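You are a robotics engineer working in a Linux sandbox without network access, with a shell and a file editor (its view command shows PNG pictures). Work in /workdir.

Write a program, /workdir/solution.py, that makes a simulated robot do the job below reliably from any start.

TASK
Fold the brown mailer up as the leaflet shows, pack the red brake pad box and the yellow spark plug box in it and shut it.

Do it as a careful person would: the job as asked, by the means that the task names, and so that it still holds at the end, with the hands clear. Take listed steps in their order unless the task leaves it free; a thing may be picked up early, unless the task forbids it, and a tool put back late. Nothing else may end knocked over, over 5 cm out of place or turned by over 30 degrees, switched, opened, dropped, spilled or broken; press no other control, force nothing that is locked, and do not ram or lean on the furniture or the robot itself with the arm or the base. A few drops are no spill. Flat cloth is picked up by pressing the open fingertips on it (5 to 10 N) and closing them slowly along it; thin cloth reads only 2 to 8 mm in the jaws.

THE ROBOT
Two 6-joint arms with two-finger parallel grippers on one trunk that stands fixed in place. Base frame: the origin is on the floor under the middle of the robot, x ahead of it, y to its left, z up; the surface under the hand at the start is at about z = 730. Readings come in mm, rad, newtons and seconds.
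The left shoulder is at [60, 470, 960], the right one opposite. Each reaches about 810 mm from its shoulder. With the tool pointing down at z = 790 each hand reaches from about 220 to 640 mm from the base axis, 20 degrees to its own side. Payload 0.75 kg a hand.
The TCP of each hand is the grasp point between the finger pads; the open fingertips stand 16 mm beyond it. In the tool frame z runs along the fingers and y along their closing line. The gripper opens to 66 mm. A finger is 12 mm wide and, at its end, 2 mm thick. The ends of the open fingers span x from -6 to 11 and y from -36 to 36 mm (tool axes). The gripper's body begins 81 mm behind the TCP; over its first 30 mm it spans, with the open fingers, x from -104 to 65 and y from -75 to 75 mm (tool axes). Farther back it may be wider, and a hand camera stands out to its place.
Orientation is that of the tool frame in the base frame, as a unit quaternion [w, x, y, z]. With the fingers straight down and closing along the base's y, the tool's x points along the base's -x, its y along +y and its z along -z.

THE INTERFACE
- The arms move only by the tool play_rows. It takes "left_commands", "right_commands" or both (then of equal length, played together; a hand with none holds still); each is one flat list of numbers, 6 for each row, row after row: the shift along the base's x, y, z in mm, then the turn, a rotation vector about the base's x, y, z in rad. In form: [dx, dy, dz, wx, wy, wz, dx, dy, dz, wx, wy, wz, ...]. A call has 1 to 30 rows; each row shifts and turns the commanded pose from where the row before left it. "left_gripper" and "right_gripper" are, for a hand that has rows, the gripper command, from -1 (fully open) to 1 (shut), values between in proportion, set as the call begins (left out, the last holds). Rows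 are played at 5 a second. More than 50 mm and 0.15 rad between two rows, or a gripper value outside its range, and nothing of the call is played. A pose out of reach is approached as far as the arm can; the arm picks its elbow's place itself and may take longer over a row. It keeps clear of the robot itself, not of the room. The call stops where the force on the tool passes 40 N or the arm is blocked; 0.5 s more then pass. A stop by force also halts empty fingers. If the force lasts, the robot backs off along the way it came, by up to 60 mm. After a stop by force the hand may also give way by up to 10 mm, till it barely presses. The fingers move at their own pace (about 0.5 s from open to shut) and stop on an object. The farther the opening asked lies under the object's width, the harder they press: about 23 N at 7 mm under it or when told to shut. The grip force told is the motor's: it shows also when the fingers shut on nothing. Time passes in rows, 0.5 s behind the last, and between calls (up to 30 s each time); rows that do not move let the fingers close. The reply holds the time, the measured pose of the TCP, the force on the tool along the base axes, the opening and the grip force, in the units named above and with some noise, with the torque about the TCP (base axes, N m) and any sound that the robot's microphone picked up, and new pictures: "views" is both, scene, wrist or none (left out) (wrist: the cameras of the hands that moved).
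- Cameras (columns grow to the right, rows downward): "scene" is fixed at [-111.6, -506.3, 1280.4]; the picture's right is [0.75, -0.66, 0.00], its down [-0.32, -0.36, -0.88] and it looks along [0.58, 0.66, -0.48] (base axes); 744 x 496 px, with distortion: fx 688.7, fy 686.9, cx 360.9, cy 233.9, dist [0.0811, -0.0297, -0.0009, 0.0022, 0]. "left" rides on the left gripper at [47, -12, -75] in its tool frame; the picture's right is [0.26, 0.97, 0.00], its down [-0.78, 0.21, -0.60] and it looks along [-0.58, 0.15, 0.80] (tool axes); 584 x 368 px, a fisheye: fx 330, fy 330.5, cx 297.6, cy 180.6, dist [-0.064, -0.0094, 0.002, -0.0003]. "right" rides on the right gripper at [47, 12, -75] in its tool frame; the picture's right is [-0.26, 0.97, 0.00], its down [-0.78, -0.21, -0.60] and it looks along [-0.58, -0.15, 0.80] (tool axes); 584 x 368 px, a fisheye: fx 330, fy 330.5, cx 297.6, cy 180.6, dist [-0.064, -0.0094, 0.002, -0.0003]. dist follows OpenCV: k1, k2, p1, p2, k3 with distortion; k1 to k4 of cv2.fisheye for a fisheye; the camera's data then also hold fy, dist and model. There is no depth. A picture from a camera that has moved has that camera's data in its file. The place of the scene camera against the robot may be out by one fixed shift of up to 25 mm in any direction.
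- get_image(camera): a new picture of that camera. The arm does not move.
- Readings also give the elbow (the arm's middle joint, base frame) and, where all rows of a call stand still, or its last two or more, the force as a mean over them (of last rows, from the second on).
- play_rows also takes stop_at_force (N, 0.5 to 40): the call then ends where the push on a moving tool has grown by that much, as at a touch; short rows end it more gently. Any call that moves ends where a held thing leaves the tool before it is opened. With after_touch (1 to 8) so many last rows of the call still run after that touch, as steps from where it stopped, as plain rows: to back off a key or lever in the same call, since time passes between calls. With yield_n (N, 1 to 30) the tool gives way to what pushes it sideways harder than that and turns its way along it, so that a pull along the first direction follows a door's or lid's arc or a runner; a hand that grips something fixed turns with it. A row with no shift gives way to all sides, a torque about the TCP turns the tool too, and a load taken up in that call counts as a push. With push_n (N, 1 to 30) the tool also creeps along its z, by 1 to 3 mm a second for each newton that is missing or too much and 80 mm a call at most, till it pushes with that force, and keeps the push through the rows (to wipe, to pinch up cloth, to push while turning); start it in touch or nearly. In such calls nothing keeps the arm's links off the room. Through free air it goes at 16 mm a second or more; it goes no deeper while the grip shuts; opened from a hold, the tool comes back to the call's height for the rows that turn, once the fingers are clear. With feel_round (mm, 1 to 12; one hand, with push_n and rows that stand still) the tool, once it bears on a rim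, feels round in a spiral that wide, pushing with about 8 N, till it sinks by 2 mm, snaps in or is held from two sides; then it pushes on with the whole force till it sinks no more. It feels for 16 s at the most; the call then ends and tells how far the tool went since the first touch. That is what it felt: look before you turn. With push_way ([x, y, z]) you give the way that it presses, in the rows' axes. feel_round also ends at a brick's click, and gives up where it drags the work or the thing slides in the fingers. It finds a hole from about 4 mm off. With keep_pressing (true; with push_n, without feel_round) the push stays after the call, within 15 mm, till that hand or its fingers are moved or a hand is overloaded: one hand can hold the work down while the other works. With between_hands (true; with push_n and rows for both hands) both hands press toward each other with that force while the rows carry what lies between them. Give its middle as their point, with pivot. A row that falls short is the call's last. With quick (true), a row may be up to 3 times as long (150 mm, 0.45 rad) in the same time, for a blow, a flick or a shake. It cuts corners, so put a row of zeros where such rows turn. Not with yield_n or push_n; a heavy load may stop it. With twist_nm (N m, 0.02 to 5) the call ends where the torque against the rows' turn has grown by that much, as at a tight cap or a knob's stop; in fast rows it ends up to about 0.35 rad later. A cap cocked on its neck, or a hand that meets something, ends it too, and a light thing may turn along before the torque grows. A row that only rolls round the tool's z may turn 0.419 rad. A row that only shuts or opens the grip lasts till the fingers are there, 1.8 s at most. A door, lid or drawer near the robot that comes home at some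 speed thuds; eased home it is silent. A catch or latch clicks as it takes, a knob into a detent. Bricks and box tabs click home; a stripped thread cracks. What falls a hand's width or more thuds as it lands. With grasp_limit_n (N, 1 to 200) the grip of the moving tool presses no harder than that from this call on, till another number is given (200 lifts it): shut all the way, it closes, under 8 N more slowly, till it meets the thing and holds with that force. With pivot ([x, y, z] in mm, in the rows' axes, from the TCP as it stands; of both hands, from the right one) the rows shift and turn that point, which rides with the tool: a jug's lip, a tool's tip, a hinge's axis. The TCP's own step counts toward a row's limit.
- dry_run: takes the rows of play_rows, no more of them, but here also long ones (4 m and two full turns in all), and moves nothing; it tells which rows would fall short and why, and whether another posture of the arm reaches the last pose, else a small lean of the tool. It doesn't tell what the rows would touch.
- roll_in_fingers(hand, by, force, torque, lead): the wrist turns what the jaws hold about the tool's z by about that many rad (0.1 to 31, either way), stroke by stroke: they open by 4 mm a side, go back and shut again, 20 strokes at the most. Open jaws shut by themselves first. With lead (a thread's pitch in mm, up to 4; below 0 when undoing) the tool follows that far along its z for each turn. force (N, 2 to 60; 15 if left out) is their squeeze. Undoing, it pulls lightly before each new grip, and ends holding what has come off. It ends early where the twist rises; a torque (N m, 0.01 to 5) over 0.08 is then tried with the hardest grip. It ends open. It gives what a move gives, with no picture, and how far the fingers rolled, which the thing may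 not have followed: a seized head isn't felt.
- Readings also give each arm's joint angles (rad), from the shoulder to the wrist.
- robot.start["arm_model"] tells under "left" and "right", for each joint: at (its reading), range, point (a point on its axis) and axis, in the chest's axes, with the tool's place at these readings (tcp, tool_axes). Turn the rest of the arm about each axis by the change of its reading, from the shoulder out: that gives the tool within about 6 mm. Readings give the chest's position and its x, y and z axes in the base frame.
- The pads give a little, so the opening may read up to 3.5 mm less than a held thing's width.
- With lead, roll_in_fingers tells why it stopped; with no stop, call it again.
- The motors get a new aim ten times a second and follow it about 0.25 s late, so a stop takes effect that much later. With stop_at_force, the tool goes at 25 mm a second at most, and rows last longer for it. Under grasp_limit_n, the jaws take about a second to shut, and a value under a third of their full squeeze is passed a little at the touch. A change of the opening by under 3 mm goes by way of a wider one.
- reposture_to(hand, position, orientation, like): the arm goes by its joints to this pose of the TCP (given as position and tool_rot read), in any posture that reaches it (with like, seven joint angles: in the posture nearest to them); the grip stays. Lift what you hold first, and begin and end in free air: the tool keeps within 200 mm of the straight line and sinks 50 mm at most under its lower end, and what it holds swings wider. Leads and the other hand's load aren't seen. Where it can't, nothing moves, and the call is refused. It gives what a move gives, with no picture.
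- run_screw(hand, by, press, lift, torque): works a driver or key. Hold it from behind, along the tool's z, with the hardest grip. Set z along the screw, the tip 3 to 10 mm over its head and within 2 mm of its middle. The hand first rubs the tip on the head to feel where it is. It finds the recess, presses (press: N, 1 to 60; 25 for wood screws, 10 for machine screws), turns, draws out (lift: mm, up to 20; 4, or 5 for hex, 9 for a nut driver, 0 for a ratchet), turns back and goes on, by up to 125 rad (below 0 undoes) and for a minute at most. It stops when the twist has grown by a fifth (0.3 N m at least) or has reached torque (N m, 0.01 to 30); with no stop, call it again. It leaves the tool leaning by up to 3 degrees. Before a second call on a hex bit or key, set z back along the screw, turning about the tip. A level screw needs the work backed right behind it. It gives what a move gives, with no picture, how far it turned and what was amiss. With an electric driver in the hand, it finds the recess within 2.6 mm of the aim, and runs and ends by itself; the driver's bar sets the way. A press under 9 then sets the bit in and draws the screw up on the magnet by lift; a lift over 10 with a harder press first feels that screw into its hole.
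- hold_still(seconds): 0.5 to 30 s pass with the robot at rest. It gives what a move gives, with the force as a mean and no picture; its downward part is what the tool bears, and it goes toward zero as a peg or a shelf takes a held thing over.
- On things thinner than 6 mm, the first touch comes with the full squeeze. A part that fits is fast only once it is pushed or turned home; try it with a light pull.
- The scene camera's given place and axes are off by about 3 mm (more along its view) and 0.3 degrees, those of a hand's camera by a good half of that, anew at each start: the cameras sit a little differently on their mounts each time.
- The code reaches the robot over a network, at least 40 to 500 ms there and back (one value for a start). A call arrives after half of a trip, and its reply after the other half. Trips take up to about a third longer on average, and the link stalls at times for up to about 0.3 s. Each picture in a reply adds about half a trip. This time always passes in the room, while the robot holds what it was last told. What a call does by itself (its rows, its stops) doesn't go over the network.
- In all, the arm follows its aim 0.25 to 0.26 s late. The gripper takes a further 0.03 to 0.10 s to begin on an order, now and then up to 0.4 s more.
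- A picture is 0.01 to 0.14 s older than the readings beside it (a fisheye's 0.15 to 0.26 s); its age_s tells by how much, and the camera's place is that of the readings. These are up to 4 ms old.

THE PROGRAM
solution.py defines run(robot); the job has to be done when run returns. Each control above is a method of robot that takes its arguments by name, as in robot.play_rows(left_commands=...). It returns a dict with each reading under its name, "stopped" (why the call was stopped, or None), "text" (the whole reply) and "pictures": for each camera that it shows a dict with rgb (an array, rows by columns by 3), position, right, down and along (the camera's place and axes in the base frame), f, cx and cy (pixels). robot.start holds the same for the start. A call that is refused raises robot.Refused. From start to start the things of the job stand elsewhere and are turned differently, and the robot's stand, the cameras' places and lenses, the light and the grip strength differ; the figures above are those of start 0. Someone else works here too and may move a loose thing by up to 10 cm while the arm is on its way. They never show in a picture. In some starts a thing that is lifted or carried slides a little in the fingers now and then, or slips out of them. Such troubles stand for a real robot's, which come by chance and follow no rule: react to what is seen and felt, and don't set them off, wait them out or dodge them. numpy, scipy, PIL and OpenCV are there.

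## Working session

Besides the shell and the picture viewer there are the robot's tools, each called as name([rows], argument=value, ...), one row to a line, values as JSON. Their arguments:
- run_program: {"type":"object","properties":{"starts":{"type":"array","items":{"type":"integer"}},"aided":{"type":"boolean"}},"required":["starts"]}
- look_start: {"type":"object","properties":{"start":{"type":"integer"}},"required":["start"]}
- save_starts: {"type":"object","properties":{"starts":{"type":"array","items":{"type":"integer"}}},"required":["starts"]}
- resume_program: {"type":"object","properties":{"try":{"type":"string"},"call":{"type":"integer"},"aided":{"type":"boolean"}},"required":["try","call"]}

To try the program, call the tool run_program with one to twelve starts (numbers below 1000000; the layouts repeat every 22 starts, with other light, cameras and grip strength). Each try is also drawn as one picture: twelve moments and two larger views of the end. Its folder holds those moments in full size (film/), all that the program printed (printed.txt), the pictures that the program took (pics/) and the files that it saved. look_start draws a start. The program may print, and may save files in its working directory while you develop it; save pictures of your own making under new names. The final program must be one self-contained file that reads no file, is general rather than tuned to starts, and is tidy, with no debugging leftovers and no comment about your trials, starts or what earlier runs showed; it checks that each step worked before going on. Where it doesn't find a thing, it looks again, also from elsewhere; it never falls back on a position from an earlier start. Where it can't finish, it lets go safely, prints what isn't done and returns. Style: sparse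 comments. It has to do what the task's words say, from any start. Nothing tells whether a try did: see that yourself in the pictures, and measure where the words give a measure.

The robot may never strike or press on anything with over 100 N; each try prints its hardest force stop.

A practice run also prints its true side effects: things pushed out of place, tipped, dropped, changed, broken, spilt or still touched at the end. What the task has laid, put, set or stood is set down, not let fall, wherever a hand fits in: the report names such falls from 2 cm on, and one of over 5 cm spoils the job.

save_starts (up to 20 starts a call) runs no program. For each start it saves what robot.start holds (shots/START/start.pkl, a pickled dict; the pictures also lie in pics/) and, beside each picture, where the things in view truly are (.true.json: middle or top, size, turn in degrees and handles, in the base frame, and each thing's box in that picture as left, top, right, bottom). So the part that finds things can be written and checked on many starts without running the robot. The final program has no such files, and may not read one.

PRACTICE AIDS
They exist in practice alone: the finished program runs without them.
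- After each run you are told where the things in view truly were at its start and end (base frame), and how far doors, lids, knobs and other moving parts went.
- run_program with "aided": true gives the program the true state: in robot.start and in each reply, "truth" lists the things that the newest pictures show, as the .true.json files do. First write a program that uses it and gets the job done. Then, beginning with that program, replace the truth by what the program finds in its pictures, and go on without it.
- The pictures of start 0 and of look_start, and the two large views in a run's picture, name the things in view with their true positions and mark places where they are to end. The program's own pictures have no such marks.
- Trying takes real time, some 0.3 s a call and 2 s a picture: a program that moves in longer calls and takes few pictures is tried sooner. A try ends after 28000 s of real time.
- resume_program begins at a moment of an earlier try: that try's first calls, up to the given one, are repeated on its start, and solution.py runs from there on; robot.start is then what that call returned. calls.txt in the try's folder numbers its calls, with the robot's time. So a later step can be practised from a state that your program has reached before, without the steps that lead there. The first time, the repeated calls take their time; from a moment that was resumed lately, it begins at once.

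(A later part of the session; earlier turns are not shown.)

View /workdir/tmp/sc0.png

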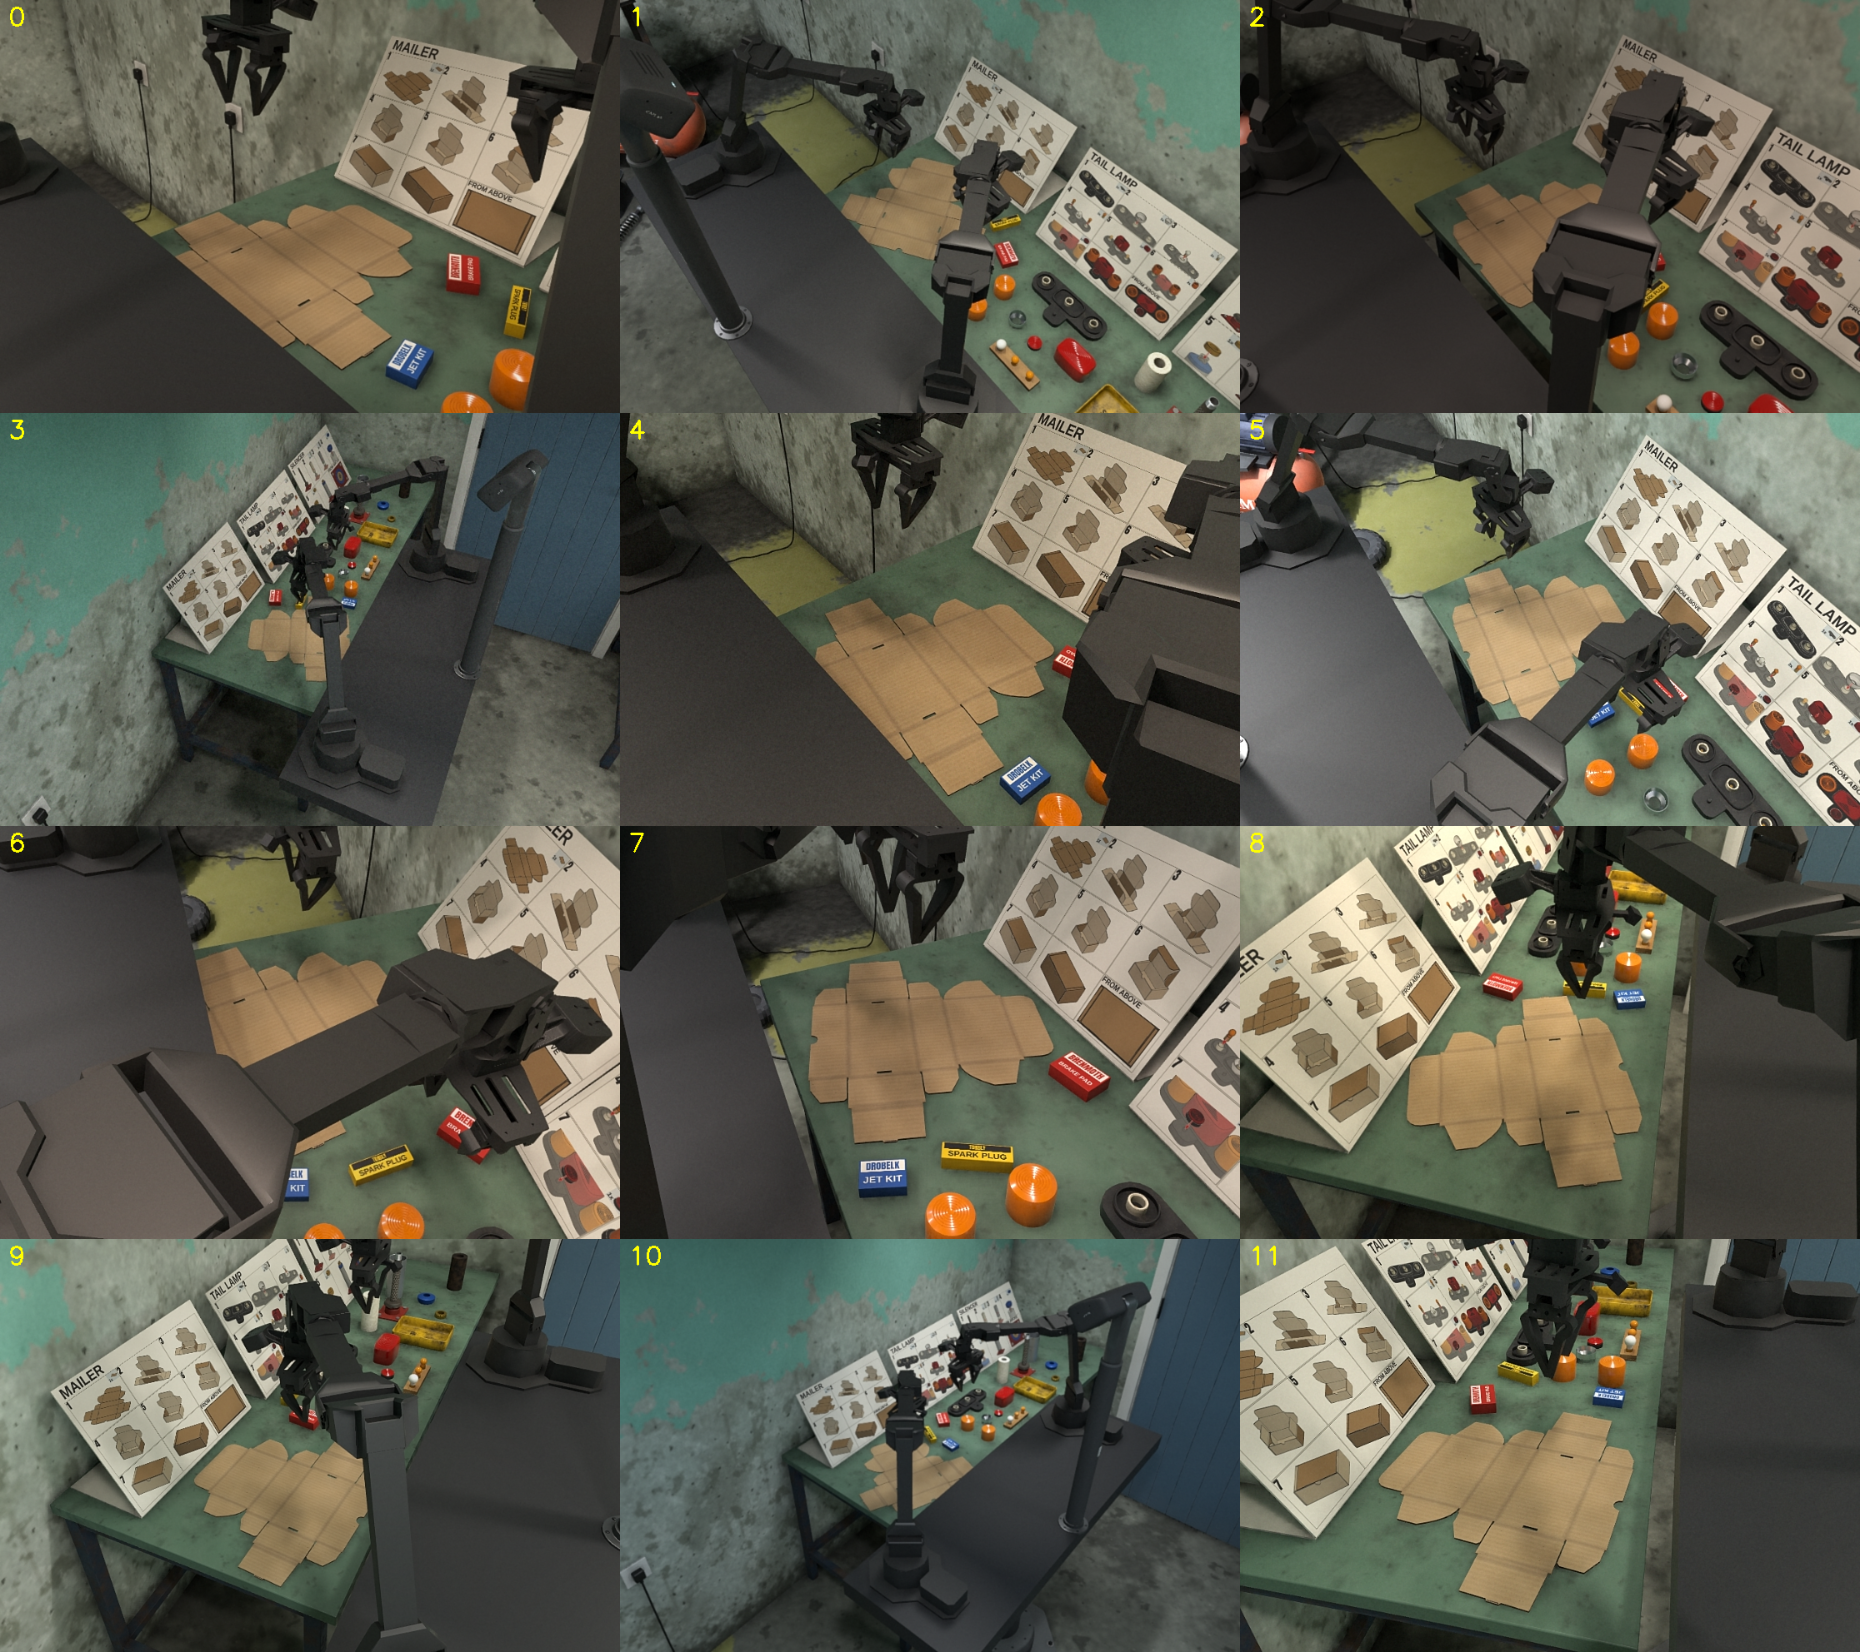

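View /workdir/tmp/a.png

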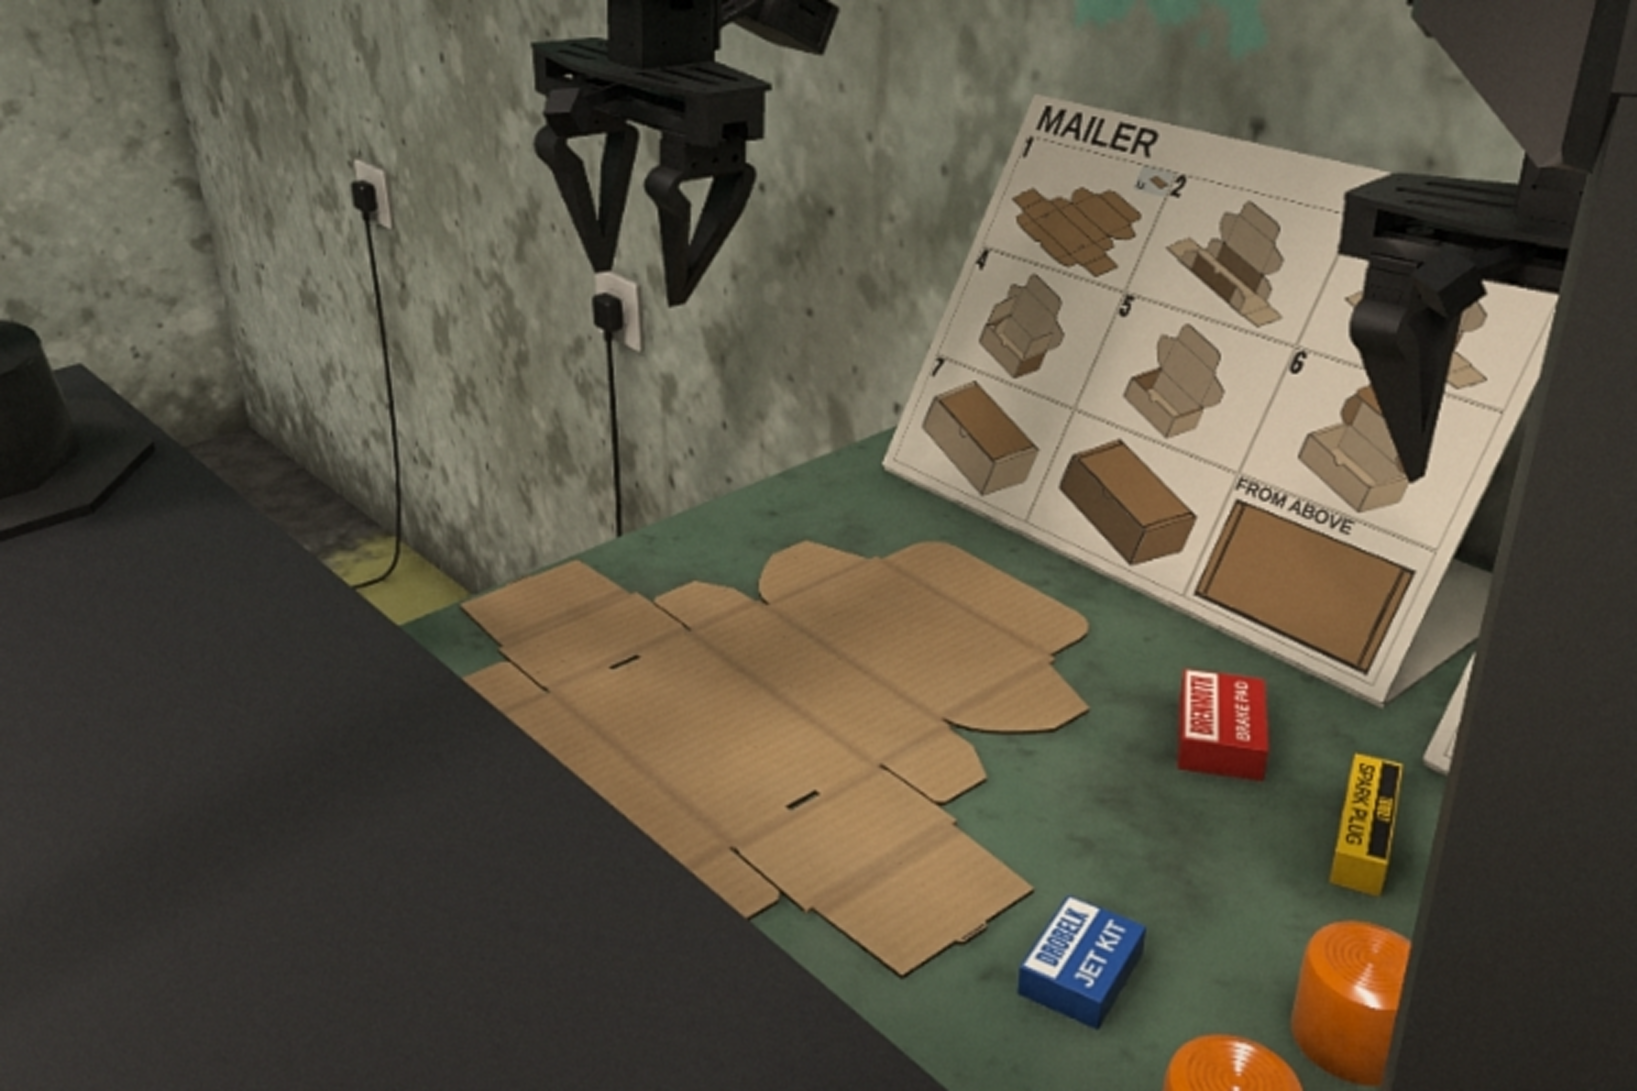

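```bash
cd /workdir; cat > solution.py <<'E'
import numpy as np, json, pickle
from scipy.spatial.transform import Rotation as Rot

def Rq(q): return Rot.from_quat([q[1],q[2],q[3],q[0]]).as_matrix()
DOWN=np.array([[-1,0,0],[0,1,0],[0,0,-1.]])
def rv(v): return Rot.from_rotvec(v).as_matrix()
def run(robot):
    st=robot.start
    cmd={h:(np.array(st[h+'_position']),Rq(st[h+'_tool_rot'])) for h in('left','right')}
    def go(h,p,R,views='none',**k):
        p0,R0=cmd[h]; p=np.array(p,float)
        w=Rot.from_matrix(R@R0.T).as_rotvec()
        n=int(max(1,np.ceil(np.linalg.norm(p-p0)/30),np.ceil(np.linalg.norm(w)/0.12)))
        rows=list(np.r_[(p-p0)/n,w/n])*n+[0]*12
        r=robot.play_rows(**{h+'_commands':[float(x) for x in rows]},views=views,**k)
        cmd[h]=(p,R)
        print(h,'cmd',p,'got',r[h+'_position'],np.round(Rot.from_matrix(Rq(r[h+'_tool_rot'])@R.T).as_rotvec(),3),r[h+'_contact_force'],r['stopped'],r['time_s'])
        return r
    print(json.dumps(st.get('truth')))
    r=go('left',[470,60,950],rv([0,-0.35,0])@DOWN,'both')
    print(r['text'])
    print(r.keys())
    r=go('left',[540,40,930],rv([0,-0.2,0])@DOWN,'wrist')
    r=go('left',[560,40,960],rv([0,-0.5,0])@DOWN,'wrist')
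    r=go('left',[560,40,960],rv([0,-1.0,0])@DOWN,'wrist')
    r=go('left',[330,70,950],rv([0,0.5,0])@DOWN,'both')
    r=go('left',[330,70,880],rv([0,0.6,0])@DOWN,'both')
    r=go('left',[400,200,1000],DOWN,'both')
    r=go('right',[330,-50,900],rv([0,0.6,0])@DOWN,'both')
    print(json.dumps(r.get('truth')))
E
```

```text
(no output)
```

run_program(starts=[0], aided=true)

```text
start 0: the program ran to its end; ended at 20 s after 8 calls; force stops 0; side effects: none; picture: runs/004_start0/film.png
truly, at the start (base frame, mm): brown mailer middle [326.0, 69.0, 731.0], turned -91.0 degrees; red brake pad box middle [545.0, -132.0, 741.0], turned -55.0 degrees; brown mailer inside top [330.0, 69.0, 733.0], turned -91.0 degrees; yellow spark plug box middle [529.0, -232.0, 741.0], turned 115.0 degrees; round orange lens middle [405.0, -300.0, 754.0], turned -90.0 degrees; round orange lens middle [305.0, -300.0, 754.0], turned -90.0 degrees; brown mailer left outer wall middle [330.0, 192.0, 731.0], turned to -0.0 degrees (shut 90.0, open 0.0); chrome reflector bowl middle [370.0, -385.0, 741.0], turned -90.0 degrees; brown mailer back wall middle [407.0, 67.0, 731.0], turned to -0.0 degrees (shut 90.0, open 0.0); brown mailer front wall middle [246.0, 71.0, 731.0], turned to 0.0 degrees (shut 90.0, open 0.0); brown mailer left back ear middle [408.0, 180.0, 731.0], turned to 0.0 degrees (shut 90.0, open 0.0); brown mailer left front ear middle [250.0, 184.0, 731.0], turned to -0.0 degrees (shut 90.0, open 0.0); brown mailer left wall top middle [330.0, 224.0, 731.0], turned to -0.0 degrees (shut 90.0, open 0.0); blue jet kit box middle [342.0, -197.0, 739.0], turned -74.0 degrees; black lamp housing middle [485.0, -435.0, 744.0], turned -90.0 degrees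; brown mailer left inner wall middle [331.0, 256.0, 731.0], turned to -0.0 degrees (shut 90.0, open 0.0)
truly, at the end (base frame, mm): brown mailer middle [326.0, 69.0, 731.0], turned -91.0 degrees; red brake pad box middle [545.0, -132.0, 741.0], turned -55.0 degrees; brown mailer inside top [330.0, 69.0, 733.0], turned -91.0 degrees; yellow spark plug box middle [529.0, -232.0, 741.0], turned 115.0 degrees; brown mailer right outer wall middle [323.0, -53.0, 731.0], turned to -0.0 degrees (shut 90.0, open 0.0); brown mailer right wall top middle [322.0, -86.0, 731.0], turned to -0.0 degrees (shut 90.0, open 0.0); brown mailer right inner wall middle [321.0, -117.0, 731.0], turned to -0.0 degrees (shut 90.0, open 0.0); brown mailer right back ear middle [402.0, -45.0, 731.0], turned to 0.0 degrees (shut 90.0, open 0.0); brown mailer right front ear middle [244.0, -41.0, 731.0], turned to -0.0 degrees (shut 90.0, open 0.0); blue jet kit box middle [342.0, -197.0, 739.0], turned -74.0 degrees; brown mailer back wall middle [407.0, 67.0, 731.0], turned to -0.0 degrees (shut 90.0, open 0.0); brown mailer front wall middle [246.0, 71.0, 731.0], turned to 0.0 degrees (shut 90.0, open 0.0); brown mailer right lid wing middle [483.0, -38.0, 731.0], turned to 0.0 degrees (shut 90.0, open 0.0); brown mailer lid middle [486.0, 65.0, 731.0], turned to -0.0 degrees (shut 90.0, open 0.0); brown mailer left wall top middle [330.0, 224.0, 731.0], turned to -0.0 degrees (shut 90.0, open 0.0); brown mailer left outer wall middle [330.0, 192.0, 731.0], turned to -0.0 degrees (shut 90.0, open 0.0)
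truly, parts that move: brown mailer left outer wall turns from 90 (shut) to 0 (open) degrees: -0 at the start, -0 to -0 on the way, -0 at the end; brown mailer back wall turns from 90 (shut) to 0 (open) degrees: -0 at the start, -0 to -0 on the way, -0 at the end; brown mailer front wall turns from 90 (shut) to 0 (open) degrees: 0 at the start, 0 to 0 on the way, 0 at the end; brown mailer left back ear turns from 90 (shut) to 0 (open) degrees: 0 at the start, 0 to 0 on the way, 0 at the end; brown mailer left front ear turns from 90 (shut) to 0 (open) degrees: -0 at the start, -0 to -0 on the way, -0 at the end; brown mailer left wall top turns from 90 (shut) to 0 (open) degrees: -0 at the start, -0 to -0 on the way, -0 at the end; brown mailer left inner wall turns from 90 (shut) to 0 (open) degrees: -0 at the start, -0 to -0 on the way, -0 at the end; brown mailer lid turns from 90 (shut) to 0 (open) degrees: -0 at the start, -0 to -0 on the way, -0 at the end
llow spark plug box", "centre": [529.0, -232.0, 741.0], "size": [24.0, 86.0, 22.0], "yaw": 115.0, "tilt": 0, "foot_top_z": [730.0, 752.0]}, {"name": "brown mailer right outer wall", "centre": [323.0, -53.0, 731.0], "moves": "turns", "axis": [-1.0, 0.03, 0.0], "pivot": [324.0, -24.0, 731.0], "now": -0.0, "shut_open": [90.0, 0.0]}, {"name": "brown mailer right wall top", "centre": [322.0, -86.0, 731.0], "moves": "turns", "axis": [-1.0, 0.03, 0.0], "pivot": [322.0, -82.0, 731.0], "now": -0.0, "shut_open": [90.0, 0.0]}, {"name": "brown mailer right inner wall", "centre": [321.0, -117.0, 731.0], "handles": [[321.0, -138.0, 731.0]], "moves": "turns", "axis": [-1.0, 0.03, 0.0], "pivot": [322.0, -89.0, 731.0], "now": -0.0, "shut_open": [90.0, 0.0]}, {"name": "brown mailer right back ear", "centre": [402.0, -45.0, 731.0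], "handles": [[398.0, -62.0, 731.0]], "moves": "turns", "axis": [-1.0, 0.03, 0.0], "pivot": [405.0, -23.0, 731.0], "now": 0.0, "shut_open": [90.0, 0.0]}, {"name": "brown mailer right front ear", "centre": [244.0, -41.0, 731.0], "handles": [[248.0, -58.0, 731.0]], "moves": "turns", "axis": [-1.0, 0.03, 0.0], "pivot": [243.0, -18.0, 731.0], "now": -0.0, "shut_open": [90.0, 0.0]}, {"name": "blue jet kit box", "centre": [342.0, -197.0, 739.0], "size": [40.0, 56.0, 18.0], "yaw": -74.0, "tilt": 0, "foot_top_z": [730.0, 748.0]}, {"name": "brown mailer back wall", "centre": [407.0, 67.0, 731.0], "moves": "turns", "axis": [-0.03, -1.0, 0.0], "pivot": [378.0, 68.0, 731.0], "now": -0.0, "shut_open": [90.0, 0.0]}, {"name": "brown mailer front wall", "centre": [246.0, 71.0, 731.0], "moves": "turns", "axis": [0.03, 1.0, 0.0], "pivot": [275.0, 71.0, 731.0], "now": 0.0, "shut_open": [90.0, 0.0]}, {"name": "brown mailer right lid wing", "centre": [483.0, -38.0, 731.0], "handles": [[493.0, -58.0, 731.0]], "moves": "turns", "axis": [-1.0, 0.03, 0.0], "pivot": [482.0, -17.0, 731.0], "now": 0.0, "shut_open": [90.0, 0.0]}, {"name": "brown mailer lid", "centre": [486.0, 65.0, 731.0], "moves": "turns", "axis": [-0.03, -1.0, 0.0], "pivot": [436.0, 66.0, 731.0], "now": -0.0, "shut_open": [90.0, 0.0]}, {"name": "brown mailer left wall top", "centre": [330.0, 224.0, 731.0], "moves": "turns", "axis": [1.0, -0.03, 0.0], "pivot": [330.0, 221.0, 731.0], "now": -0.0, "shut_open": [90.0, 0.0]}, {"name": "brown mailer left outer wall", "centre": [330.0, 192.0, 731.0], "moves": "turns", "axis": [1.0, -0.03, 0.0], "pivot": [329.0, 163.0, 731.0], "now": -0.0, "shut_open": [90.0, 0.0]}]
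```

```bash
cd /workdir/runs/004_start0; ls -R . ; cut -c1-400 printed.txt | sed -n 2,60p; cat calls.txt | cut -c1-300
```

```text
.:
calls.txt
film
film.png
pics
printed.txt
solution.py

./film:
00_0s.png
01_2s.png
02_2s.png
03_8s.png
04_12s.png
05_12s.png
06_14s.png
07_14s.png
08_16s.png
09_20s.png
10_20s.png
11_20s.png

./pics:
000_left.json
000_left.png
000_right.json
000_right.png
000_scene.json
000_scene.png
001_left.json
001_left.png
001_scene.json
001_scene.png
002_left.json
002_left.png
003_left.json
003_left.png
004_left.json
004_left.png
006_left.json
006_left.png
006_scene.json
006_scene.png
007_left.json
007_left.png
007_scene.json
007_scene.png
008_left.json
008_left.png
008_scene.json
008_scene.png
009_right.json
009_right.png
009_scene.json
009_scene.png
left cmd [470.  60. 950.] got [466.2, 59.7, 948.1] [ 0.005  0.008 -0.005] [-9.3, 10.4, -1.4] None 2.2
time_s: 2.2
left_position: [466.2, 59.7, 948.1]
left_tool_rot: [0.17, 0.003, 0.985, 0.002]
left_contact_force: [-9.3, 10.4, -1.4]
left_mean force: [-9.0, 10.54, -1.64]
left_wrist_torque: [0.13, 0.27, 0.04]
left_opening: 66.1
left_gripper_force: 0.0
left_joint angles: [0.88, 0.674, 0.0, 0.967, -0.272, 1.292, 0.92]
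left_elbow: [209.3, 290.0, 1157.0]
right_position: [449.4, -288.3, 1001.1]
right_tool_rot: [-0.007, -0.002, 1.0, -0.002]
right_contact_force: [-0.9, -0.1, -0.2]
right_mean force: [-0.76, -0.34, -0.64]
right_wrist_torque: [0.08, -0.06, -0.03]
right_opening: 66.1
right_gripper_force: 0.0
right_joint angles: [0.436, 0.26, 0.0, 1.424, 0.003, 1.473, 0.431]
right_elbow: [182.0, -413.0, 1235.0]
left joints allow a turn about the tool's z of: [3.84, -2.094]
chest position: [-0.0, 0.1, 960.1]
chest axes: [[1.0, 0.0, 0.0], [0.0, 1.0, 0.0], [0.0, 0.0, 1.0]]
dict_keys(['stopped', 'text', 'time_s', 'left_position', 'left_tool_rot', 'left_contact_force', 'left_mean force', 'left_wrist_torque', 'left_opening', 'left_gripper_force', 'left_joint angles', 'left_elbow', 'right_position', 'right_tool_rot', 'right_contact_force', 'right_mean force', 'right_wrist_torque', 'right_opening', 'right_gripper_force', 'right_joint angles', 'right_elbow', "left joints 
left cmd [540.  40. 930.] got [510.9, 49.7, 935.9] [ 0.003 -0.057 -0.006] [-6.5, 7.8, -1.0] None 3.6
left cmd [560.  40. 960.] got [531.1, 48.4, 949.9] [ 0.017 -0.032 -0.01 ] [16.3, -19.1, 1.6] None 5.4
left cmd [560.  40. 960.] got [532.6, 49.8, 950.8] [ 0.017 -0.043 -0.007] [8.7, -13.7, -3.3] None 7.7
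left cmd [330.  70. 950.] got [302.3, 78.9, 959.1] [-0.001 -0.067  0.004] [-3.8, 4.7, -0.8] None 11.6
left cmd [330.  70. 880.] got [302.8, 79.2, 892.7] [-0.006 -0.072  0.006] [2.2, -1.6, 4.0] None 13.6
left cmd [ 400.  200. 1000.] got [373.4, 208.0, 1004.2] [ 0.002 -0.048  0.   ] [9.6, -8.1, 2.3] None 16.3
right cmd [330. -50. 900.] got [329.0, -51.3, 902.6] [-0.008 -0.012 -0.006] [-4.8, -6.5, 0.3] None 19.7
[{"name": "brown mailer", "centre": [326.0, 69.0, 731.0], "size": [186.0, 103.0, 3.0], "yaw": -91.0, "tilt": 0, "foot_top_z": [730.0, 733.0]}, {"name": "red brake pad box", "centre": [545.0, -132.0, 741.0], "size": [46.0, 70.0, 22.0], "yaw": -55.0, "tilt": 0, "foot_top_z": [730.0, 752.0]}, {"name": "brown mailer inside", "top": [330.0, 69.0, 733.0], "size": [142.0, 76.0], "yaw": -91.0}, {"name": "
1 2.2 s play_rows
2 3.6 s play_rows
3 5.4 s play_rows
4 7.7 s play_rows
5 11.6 s play_rows
6 13.6 s play_rows
7 16.3 s play_rows
8 19.7 s play_rows
```

View /workdir/runs/004_start0/film.png

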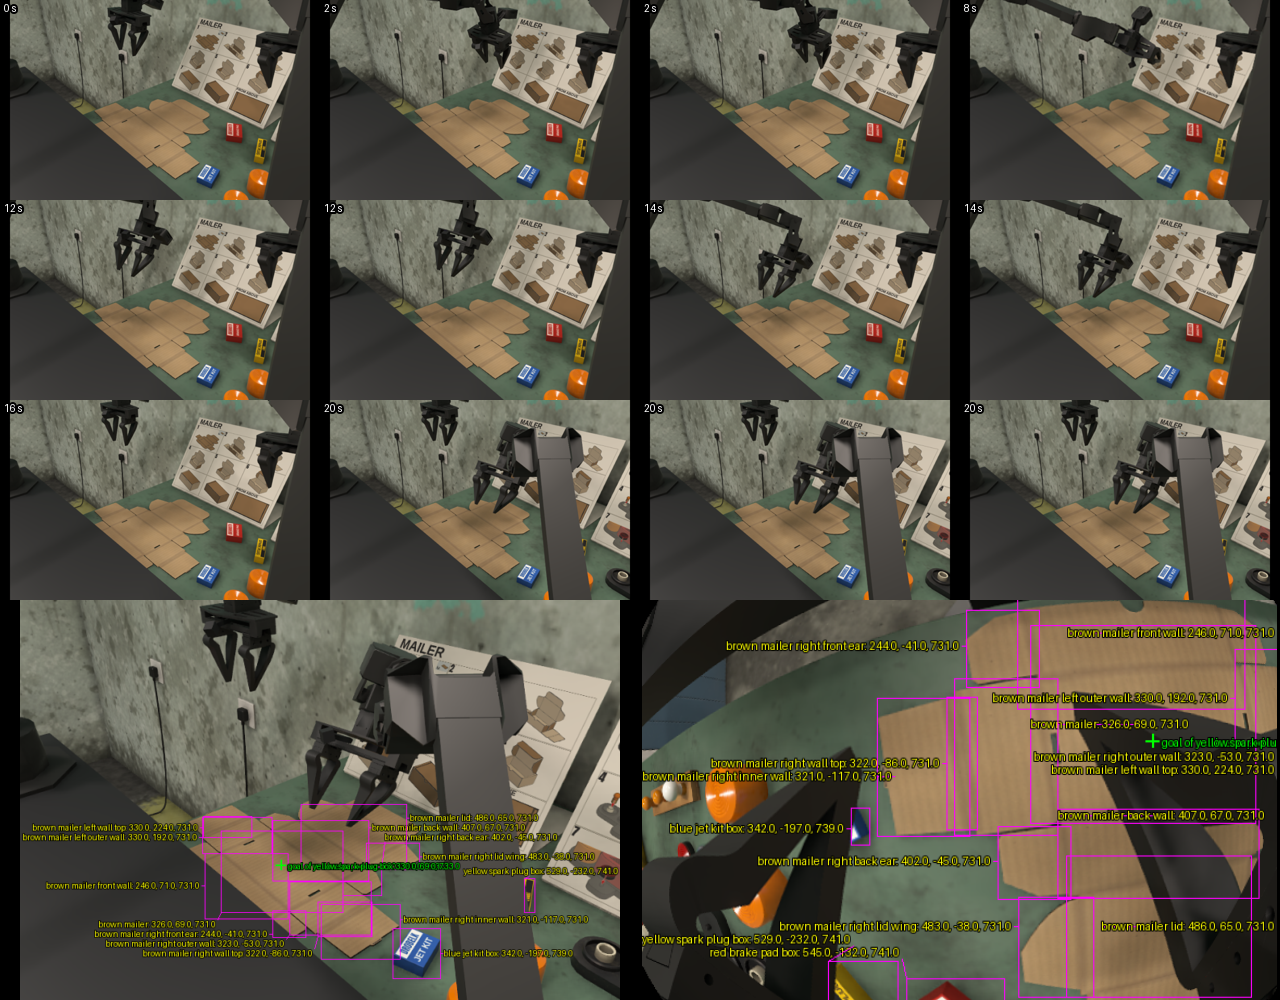

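```bash
cd /workdir/runs/004_start0; python3 -c "
import cv2,numpy as np
ims=[cv2.resize(cv2.imread('pics/%s.png'%n)[::-1,::-1],None,fx=1.6,fy=1.6,interpolation=cv2.INTER_CUBIC) for n in ['001_left','002_left','003_left','004_left','006_left','009_right']]
cv2.imwrite('/workdir/tmp/a.png',np.vstack([np.hstack(ims[i*2:i*2+2]) for i in range(3)]))
"; grep -o "left joints.*" printed.txt | head -3; sed -n 26,26p printed.txt | cut -c380-
```

```text
left joints allow a turn about the tool's z of: [3.84, -2.094]
left joints allow a turn about the tool's z of", 'chest position', 'chest axes', 'truth', 'pictures'])
```

View /workdir/tmp/a.png

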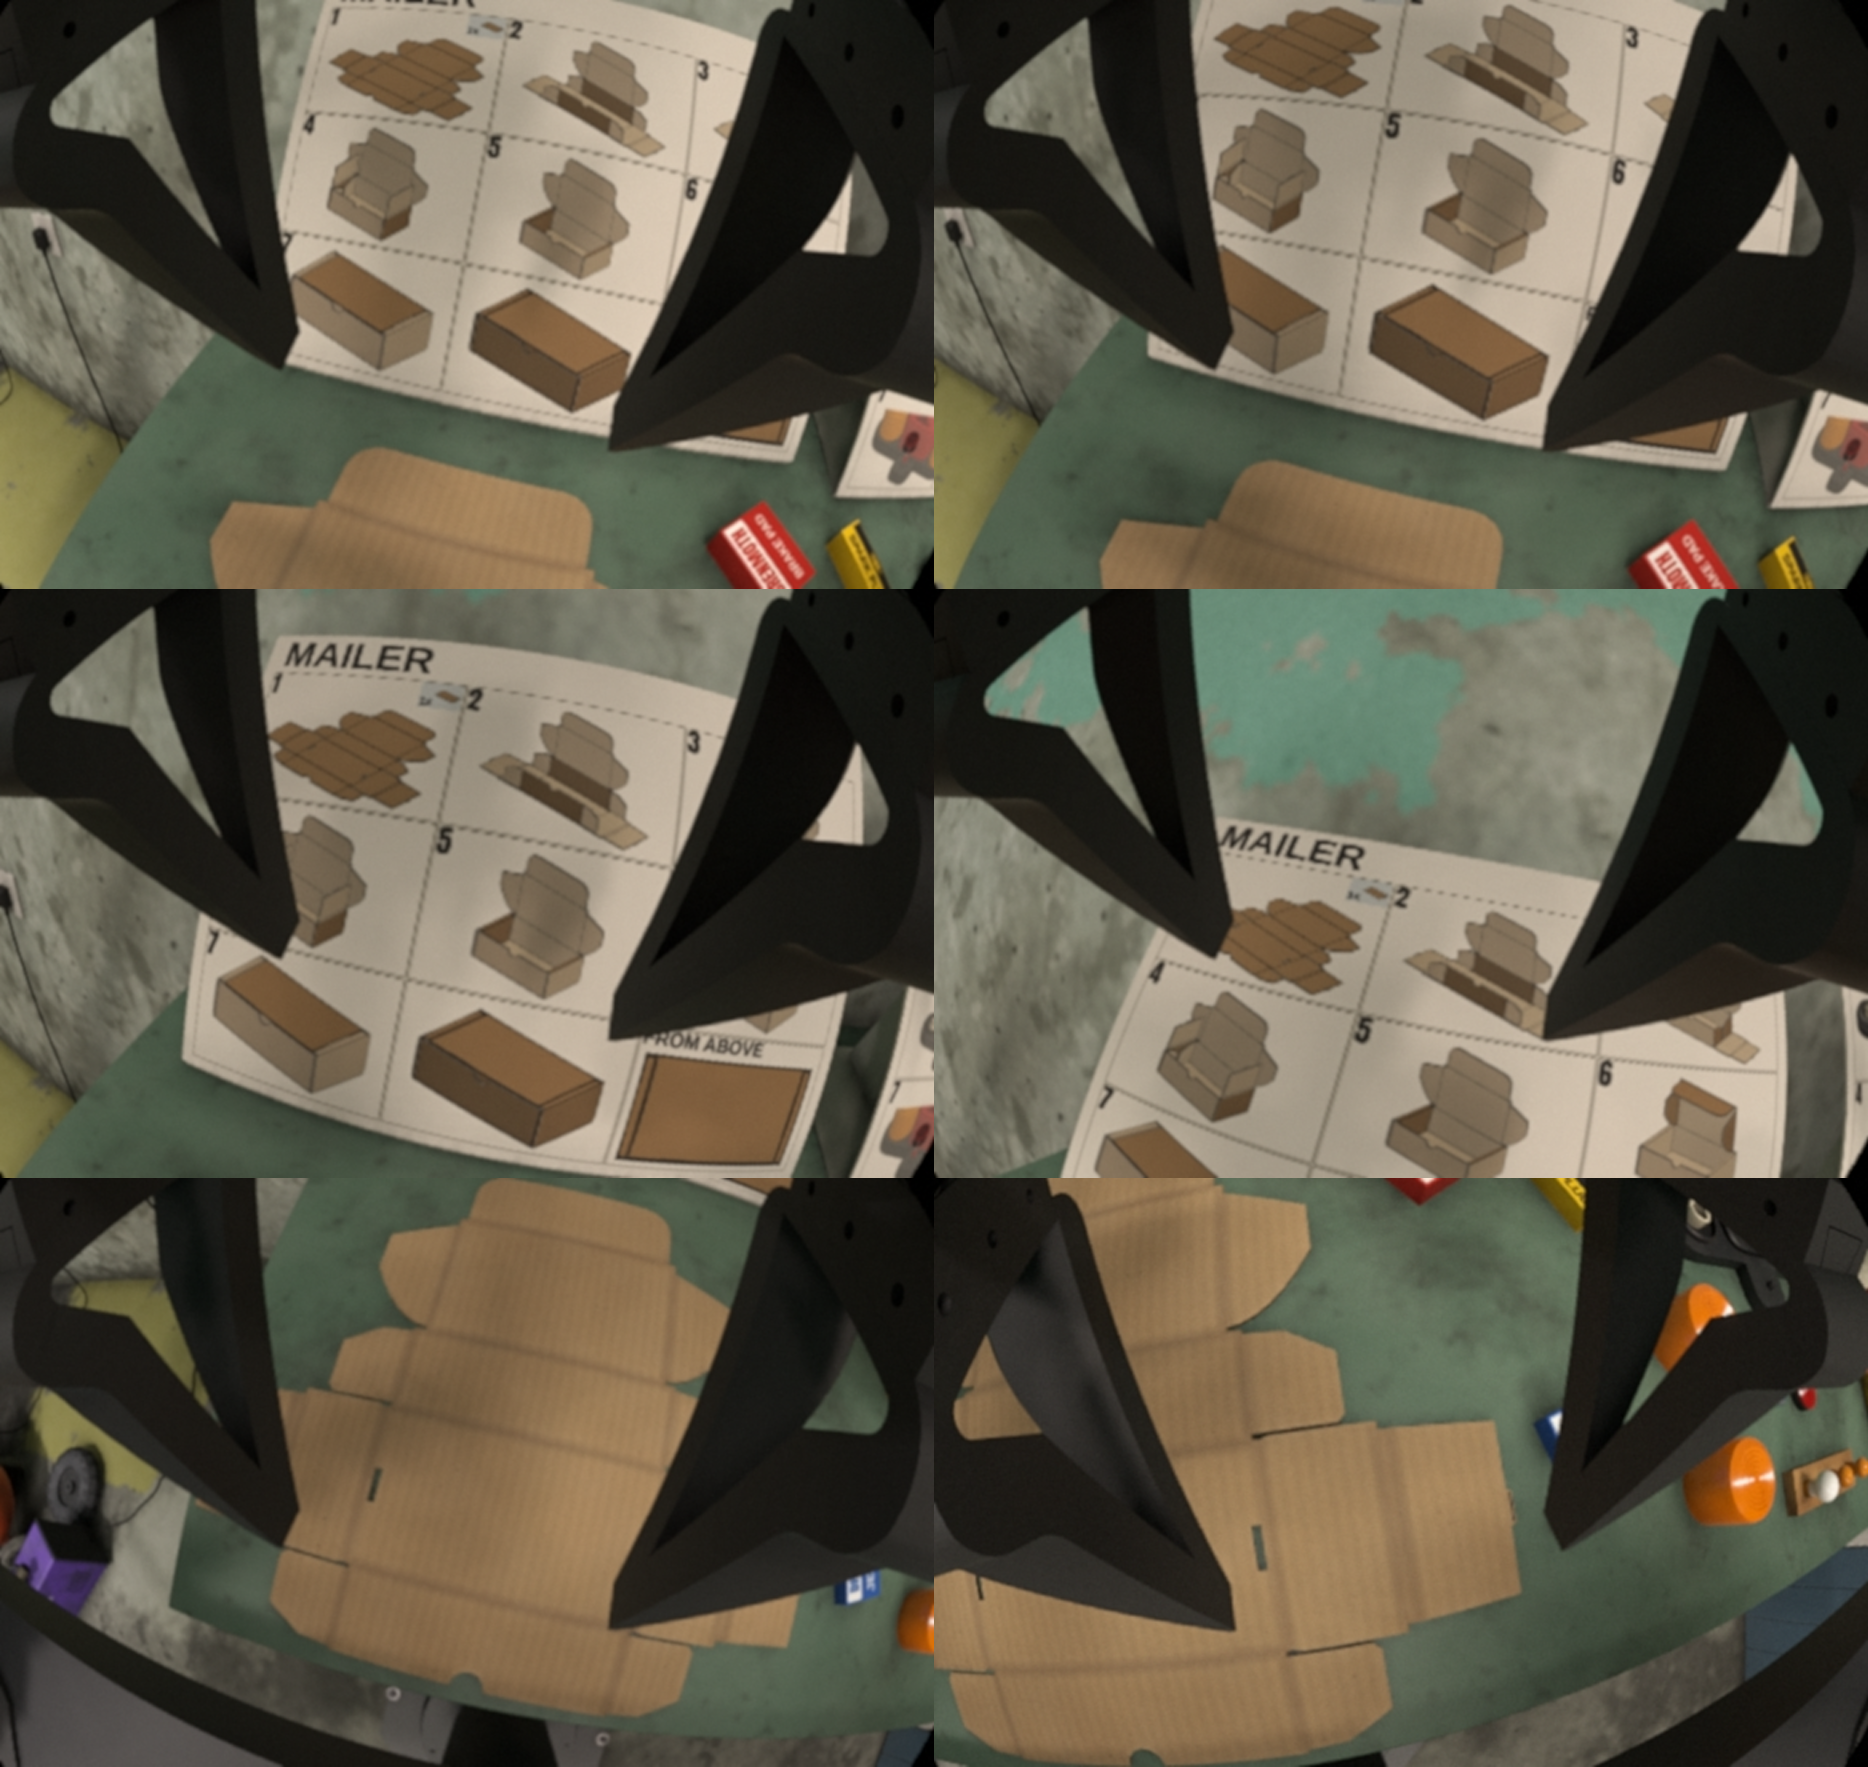

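```bash
cd /workdir; cat > dev.py <<'E'
import numpy as np, cv2, json, pickle, glob, os
from scipy.spatial.transform import Rotation as Rot
def loadpic(path):
    c=json.load(open(path+'.json')); c['rgb']=cv2.imread(path+'.png')[:,:,::-1].copy(); return c
def camRt(c):
    R=np.array([c['right'],c['down'],c['along']],float).T
    u,_,vt=np.linalg.svd(R); return u@vt,np.array(c['position'],float)
def projc(c,Q):
    Q=np.asarray(Q,float); d=c['dist']
    if c['model']=='fisheye':
        r=np.hypot(Q[...,0],Q[...,1])+1e-9; th=np.arctan2(r,Q[...,2]); t2=th*th
        s=th*(1+t2*(d[0]+t2*(d[1]+t2*(d[2]+t2*d[3]))))/r
        x,y=Q[...,0]*s,Q[...,1]*s
    else:
        a,b=Q[...,0]/Q[...,2],Q[...,1]/Q[...,2]; r2=a*a+b*b
        k=1+r2*(d[0]+r2*(d[1]+r2*d[4]))
        x=a*k+2*d[2]*a*b+d[3]*(r2+2*a*a); y=b*k+d[2]*(r2+2*b*b)+2*d[3]*a*b
    return np.stack([c['f']*x+c['cx'],c['fy']*y+c['cy']],-1)
def proj(c,P,Rt=None):
    R,t=Rt or camRt(c); return projc(c,(np.asarray(P,float)-t)@R)
def truth(s):
    T={}
    for c in ['scene','left','right']:
        for t in json.load(open(f'/workdir/shots/{s}/pics/000_{c}.true.json'))['things']: T[t['name']]=t
    return T
def start(s): return pickle.load(open(f'/workdir/shots/{s}/start.pkl','rb'))
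def ortho(c,ctr,yaw,z,ur=(-130,280),vr=(-240,240),s=3,Rt=None):
    u=np.arange(ur[1],ur[0],-1/s); v=np.arange(vr[1],vr[0],-1/s)
    V,U=np.meshgrid(v,u); a=np.radians(yaw+90)
    P=np.stack([ctr[0]+U*np.cos(a)-V*np.sin(a),ctr[1]+U*np.sin(a)+V*np.cos(a),np.full_like(U,z)],-1)
    m=proj(c,P,Rt).astype(np.float32)
    return cv2.remap(c['rgb'],m[...,0],m[...,1],cv2.INTER_CUBIC)[:,:,::-1].copy()
E
cat > tmp/o.py <<'E'
import sys; sys.path.insert(0,'/workdir')
from dev import *
s=7
T=truth(s); m=T['brown mailer']; c=start(s)['pictures']['scene']
im=ortho(c,m['centre'],m['yaw'],732.5,s=3.5)
for u in range(-120,280,20):
    y=int((280-u)*3.5); cv2.line(im,(0,y),(20,y),(255,255,255)); cv2.putText(im,str(u),(22,y+4),0,.45,(255,255,255))
    for v in range(-240,240,20): cv2.circle(im,(int((240-v)*3.5),y),1,(255,0,0),-1)
for v in range(-240,240,20):
    x=int((240-v)*3.5); cv2.line(im,(x,0),(x,20),(255,255,255)); cv2.putText(im,str(v),(x-12,34),0,.45,(255,255,255))
cv2.imwrite('tmp/a.png',im)
import collections
A=collections.defaultdict(list)
for s in range(22):
    T=truth(s); m=T['brown mailer']
    ax=[(np.array(t['axis']),n) for n,t in T.items() if 'axis' in t]
    a=np.radians(m['yaw']+90); R=np.array([[np.cos(a),np.sin(a)],[-np.sin(a),np.cos(a)]])
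    for n,t in T.items():
        if 'pivot' in t:
            f=lambda p:R@(np.array(p[:2])-m['centre'][:2])
            A[n].append(np.r_[f(t['pivot']),f(t['centre']),f(t.get('handles',[t['centre']])[0]),t['now'],t['shut_open'],t['centre'][2]])
for n in sorted(A): print(n,len(A[n]),np.round(np.mean(A[n],0),1))
E
python3 tmp/o.py
```

```text
brown mailer back wall 18 [ 5.16e+01 -1.00e-01  8.07e+01 -2.00e-01  8.07e+01 -2.00e-01  0.00e+00
  9.00e+01  0.00e+00  7.31e+02]
brown mailer front wall 17 [-5.15e+01  1.00e-01 -8.04e+01  2.00e-01 -8.04e+01  2.00e-01  0.00e+00
  9.00e+01  0.00e+00  7.31e+02]
brown mailer left back ear 19 [ 81.6  89.7  79.5 112.3  75.7 129.3   0.   90.    0.  731. ]
brown mailer left front ear 18 [-81.1  90.2 -78.8 112.6 -75.  129.8   0.   90.    0.  731. ]
brown mailer left inner wall 12 [5.000e-01 1.581e+02 7.000e-01 1.864e+02 8.000e-01 2.073e+02 0.000e+00
 9.000e+01 0.000e+00 7.310e+02]
brown mailer left lid wing 8 [158.3  81.3 160.2 102.4 170.6 122.3   0.   90.    0.  731. ]
brown mailer left outer wall 21 [3.000e-01 9.340e+01 3.000e-01 1.227e+02 3.000e-01 1.227e+02 0.000e+00
 9.000e+01 0.000e+00 7.310e+02]
brown mailer left wall top 19 [4.000e-01 1.515e+02 3.000e-01 1.548e+02 3.000e-01 1.548e+02 0.000e+00
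 9.000e+01 0.000e+00 7.310e+02]
brown mailer lid 7 [ 1.094e+02 -3.000e-01  1.596e+02 -4.000e-01  1.596e+02 -4.000e-01
  0.000e+00  9.000e+01  0.000e+00  7.310e+02]
brown mailer right back ear 8 [  81.1  -90.    78.9 -112.5   75.1 -129.3    0.    90.     0.   731. ]
brown mailer right front ear 11 [ -81.5  -89.7  -79.5 -112.1  -75.7 -129.1    0.    90.     0.   731. ]
brown mailer right inner wall 9 [-2.000e-01 -1.578e+02 -2.000e-01 -1.862e+02 -4.000e-01 -2.069e+02
  0.000e+00  9.000e+01  0.000e+00  7.310e+02]
brown mailer right lid wing 2 [ 158.1  -81.1  160.6 -101.8  170.7 -121.9    0.    90.     0.   731. ]
brown mailer right outer wall 11 [-4.000e-01 -9.320e+01 -3.000e-01 -1.225e+02 -3.000e-01 -1.225e+02
  0.000e+00  9.000e+01  0.000e+00  7.310e+02]
brown mailer right wall top 7 [-3.000e-01 -1.512e+02 -3.000e-01 -1.545e+02 -3.000e-01 -1.545e+02
  0.000e+00  9.000e+01  0.000e+00  7.310e+02]
brown mailer tuck flap 3 [ 2.091e+02 -2.000e-01  2.347e+02 -0.000e+00  2.526e+02 -1.000e-01
  0.000e+00  9.000e+01  0.000e+00  7.310e+02]
```

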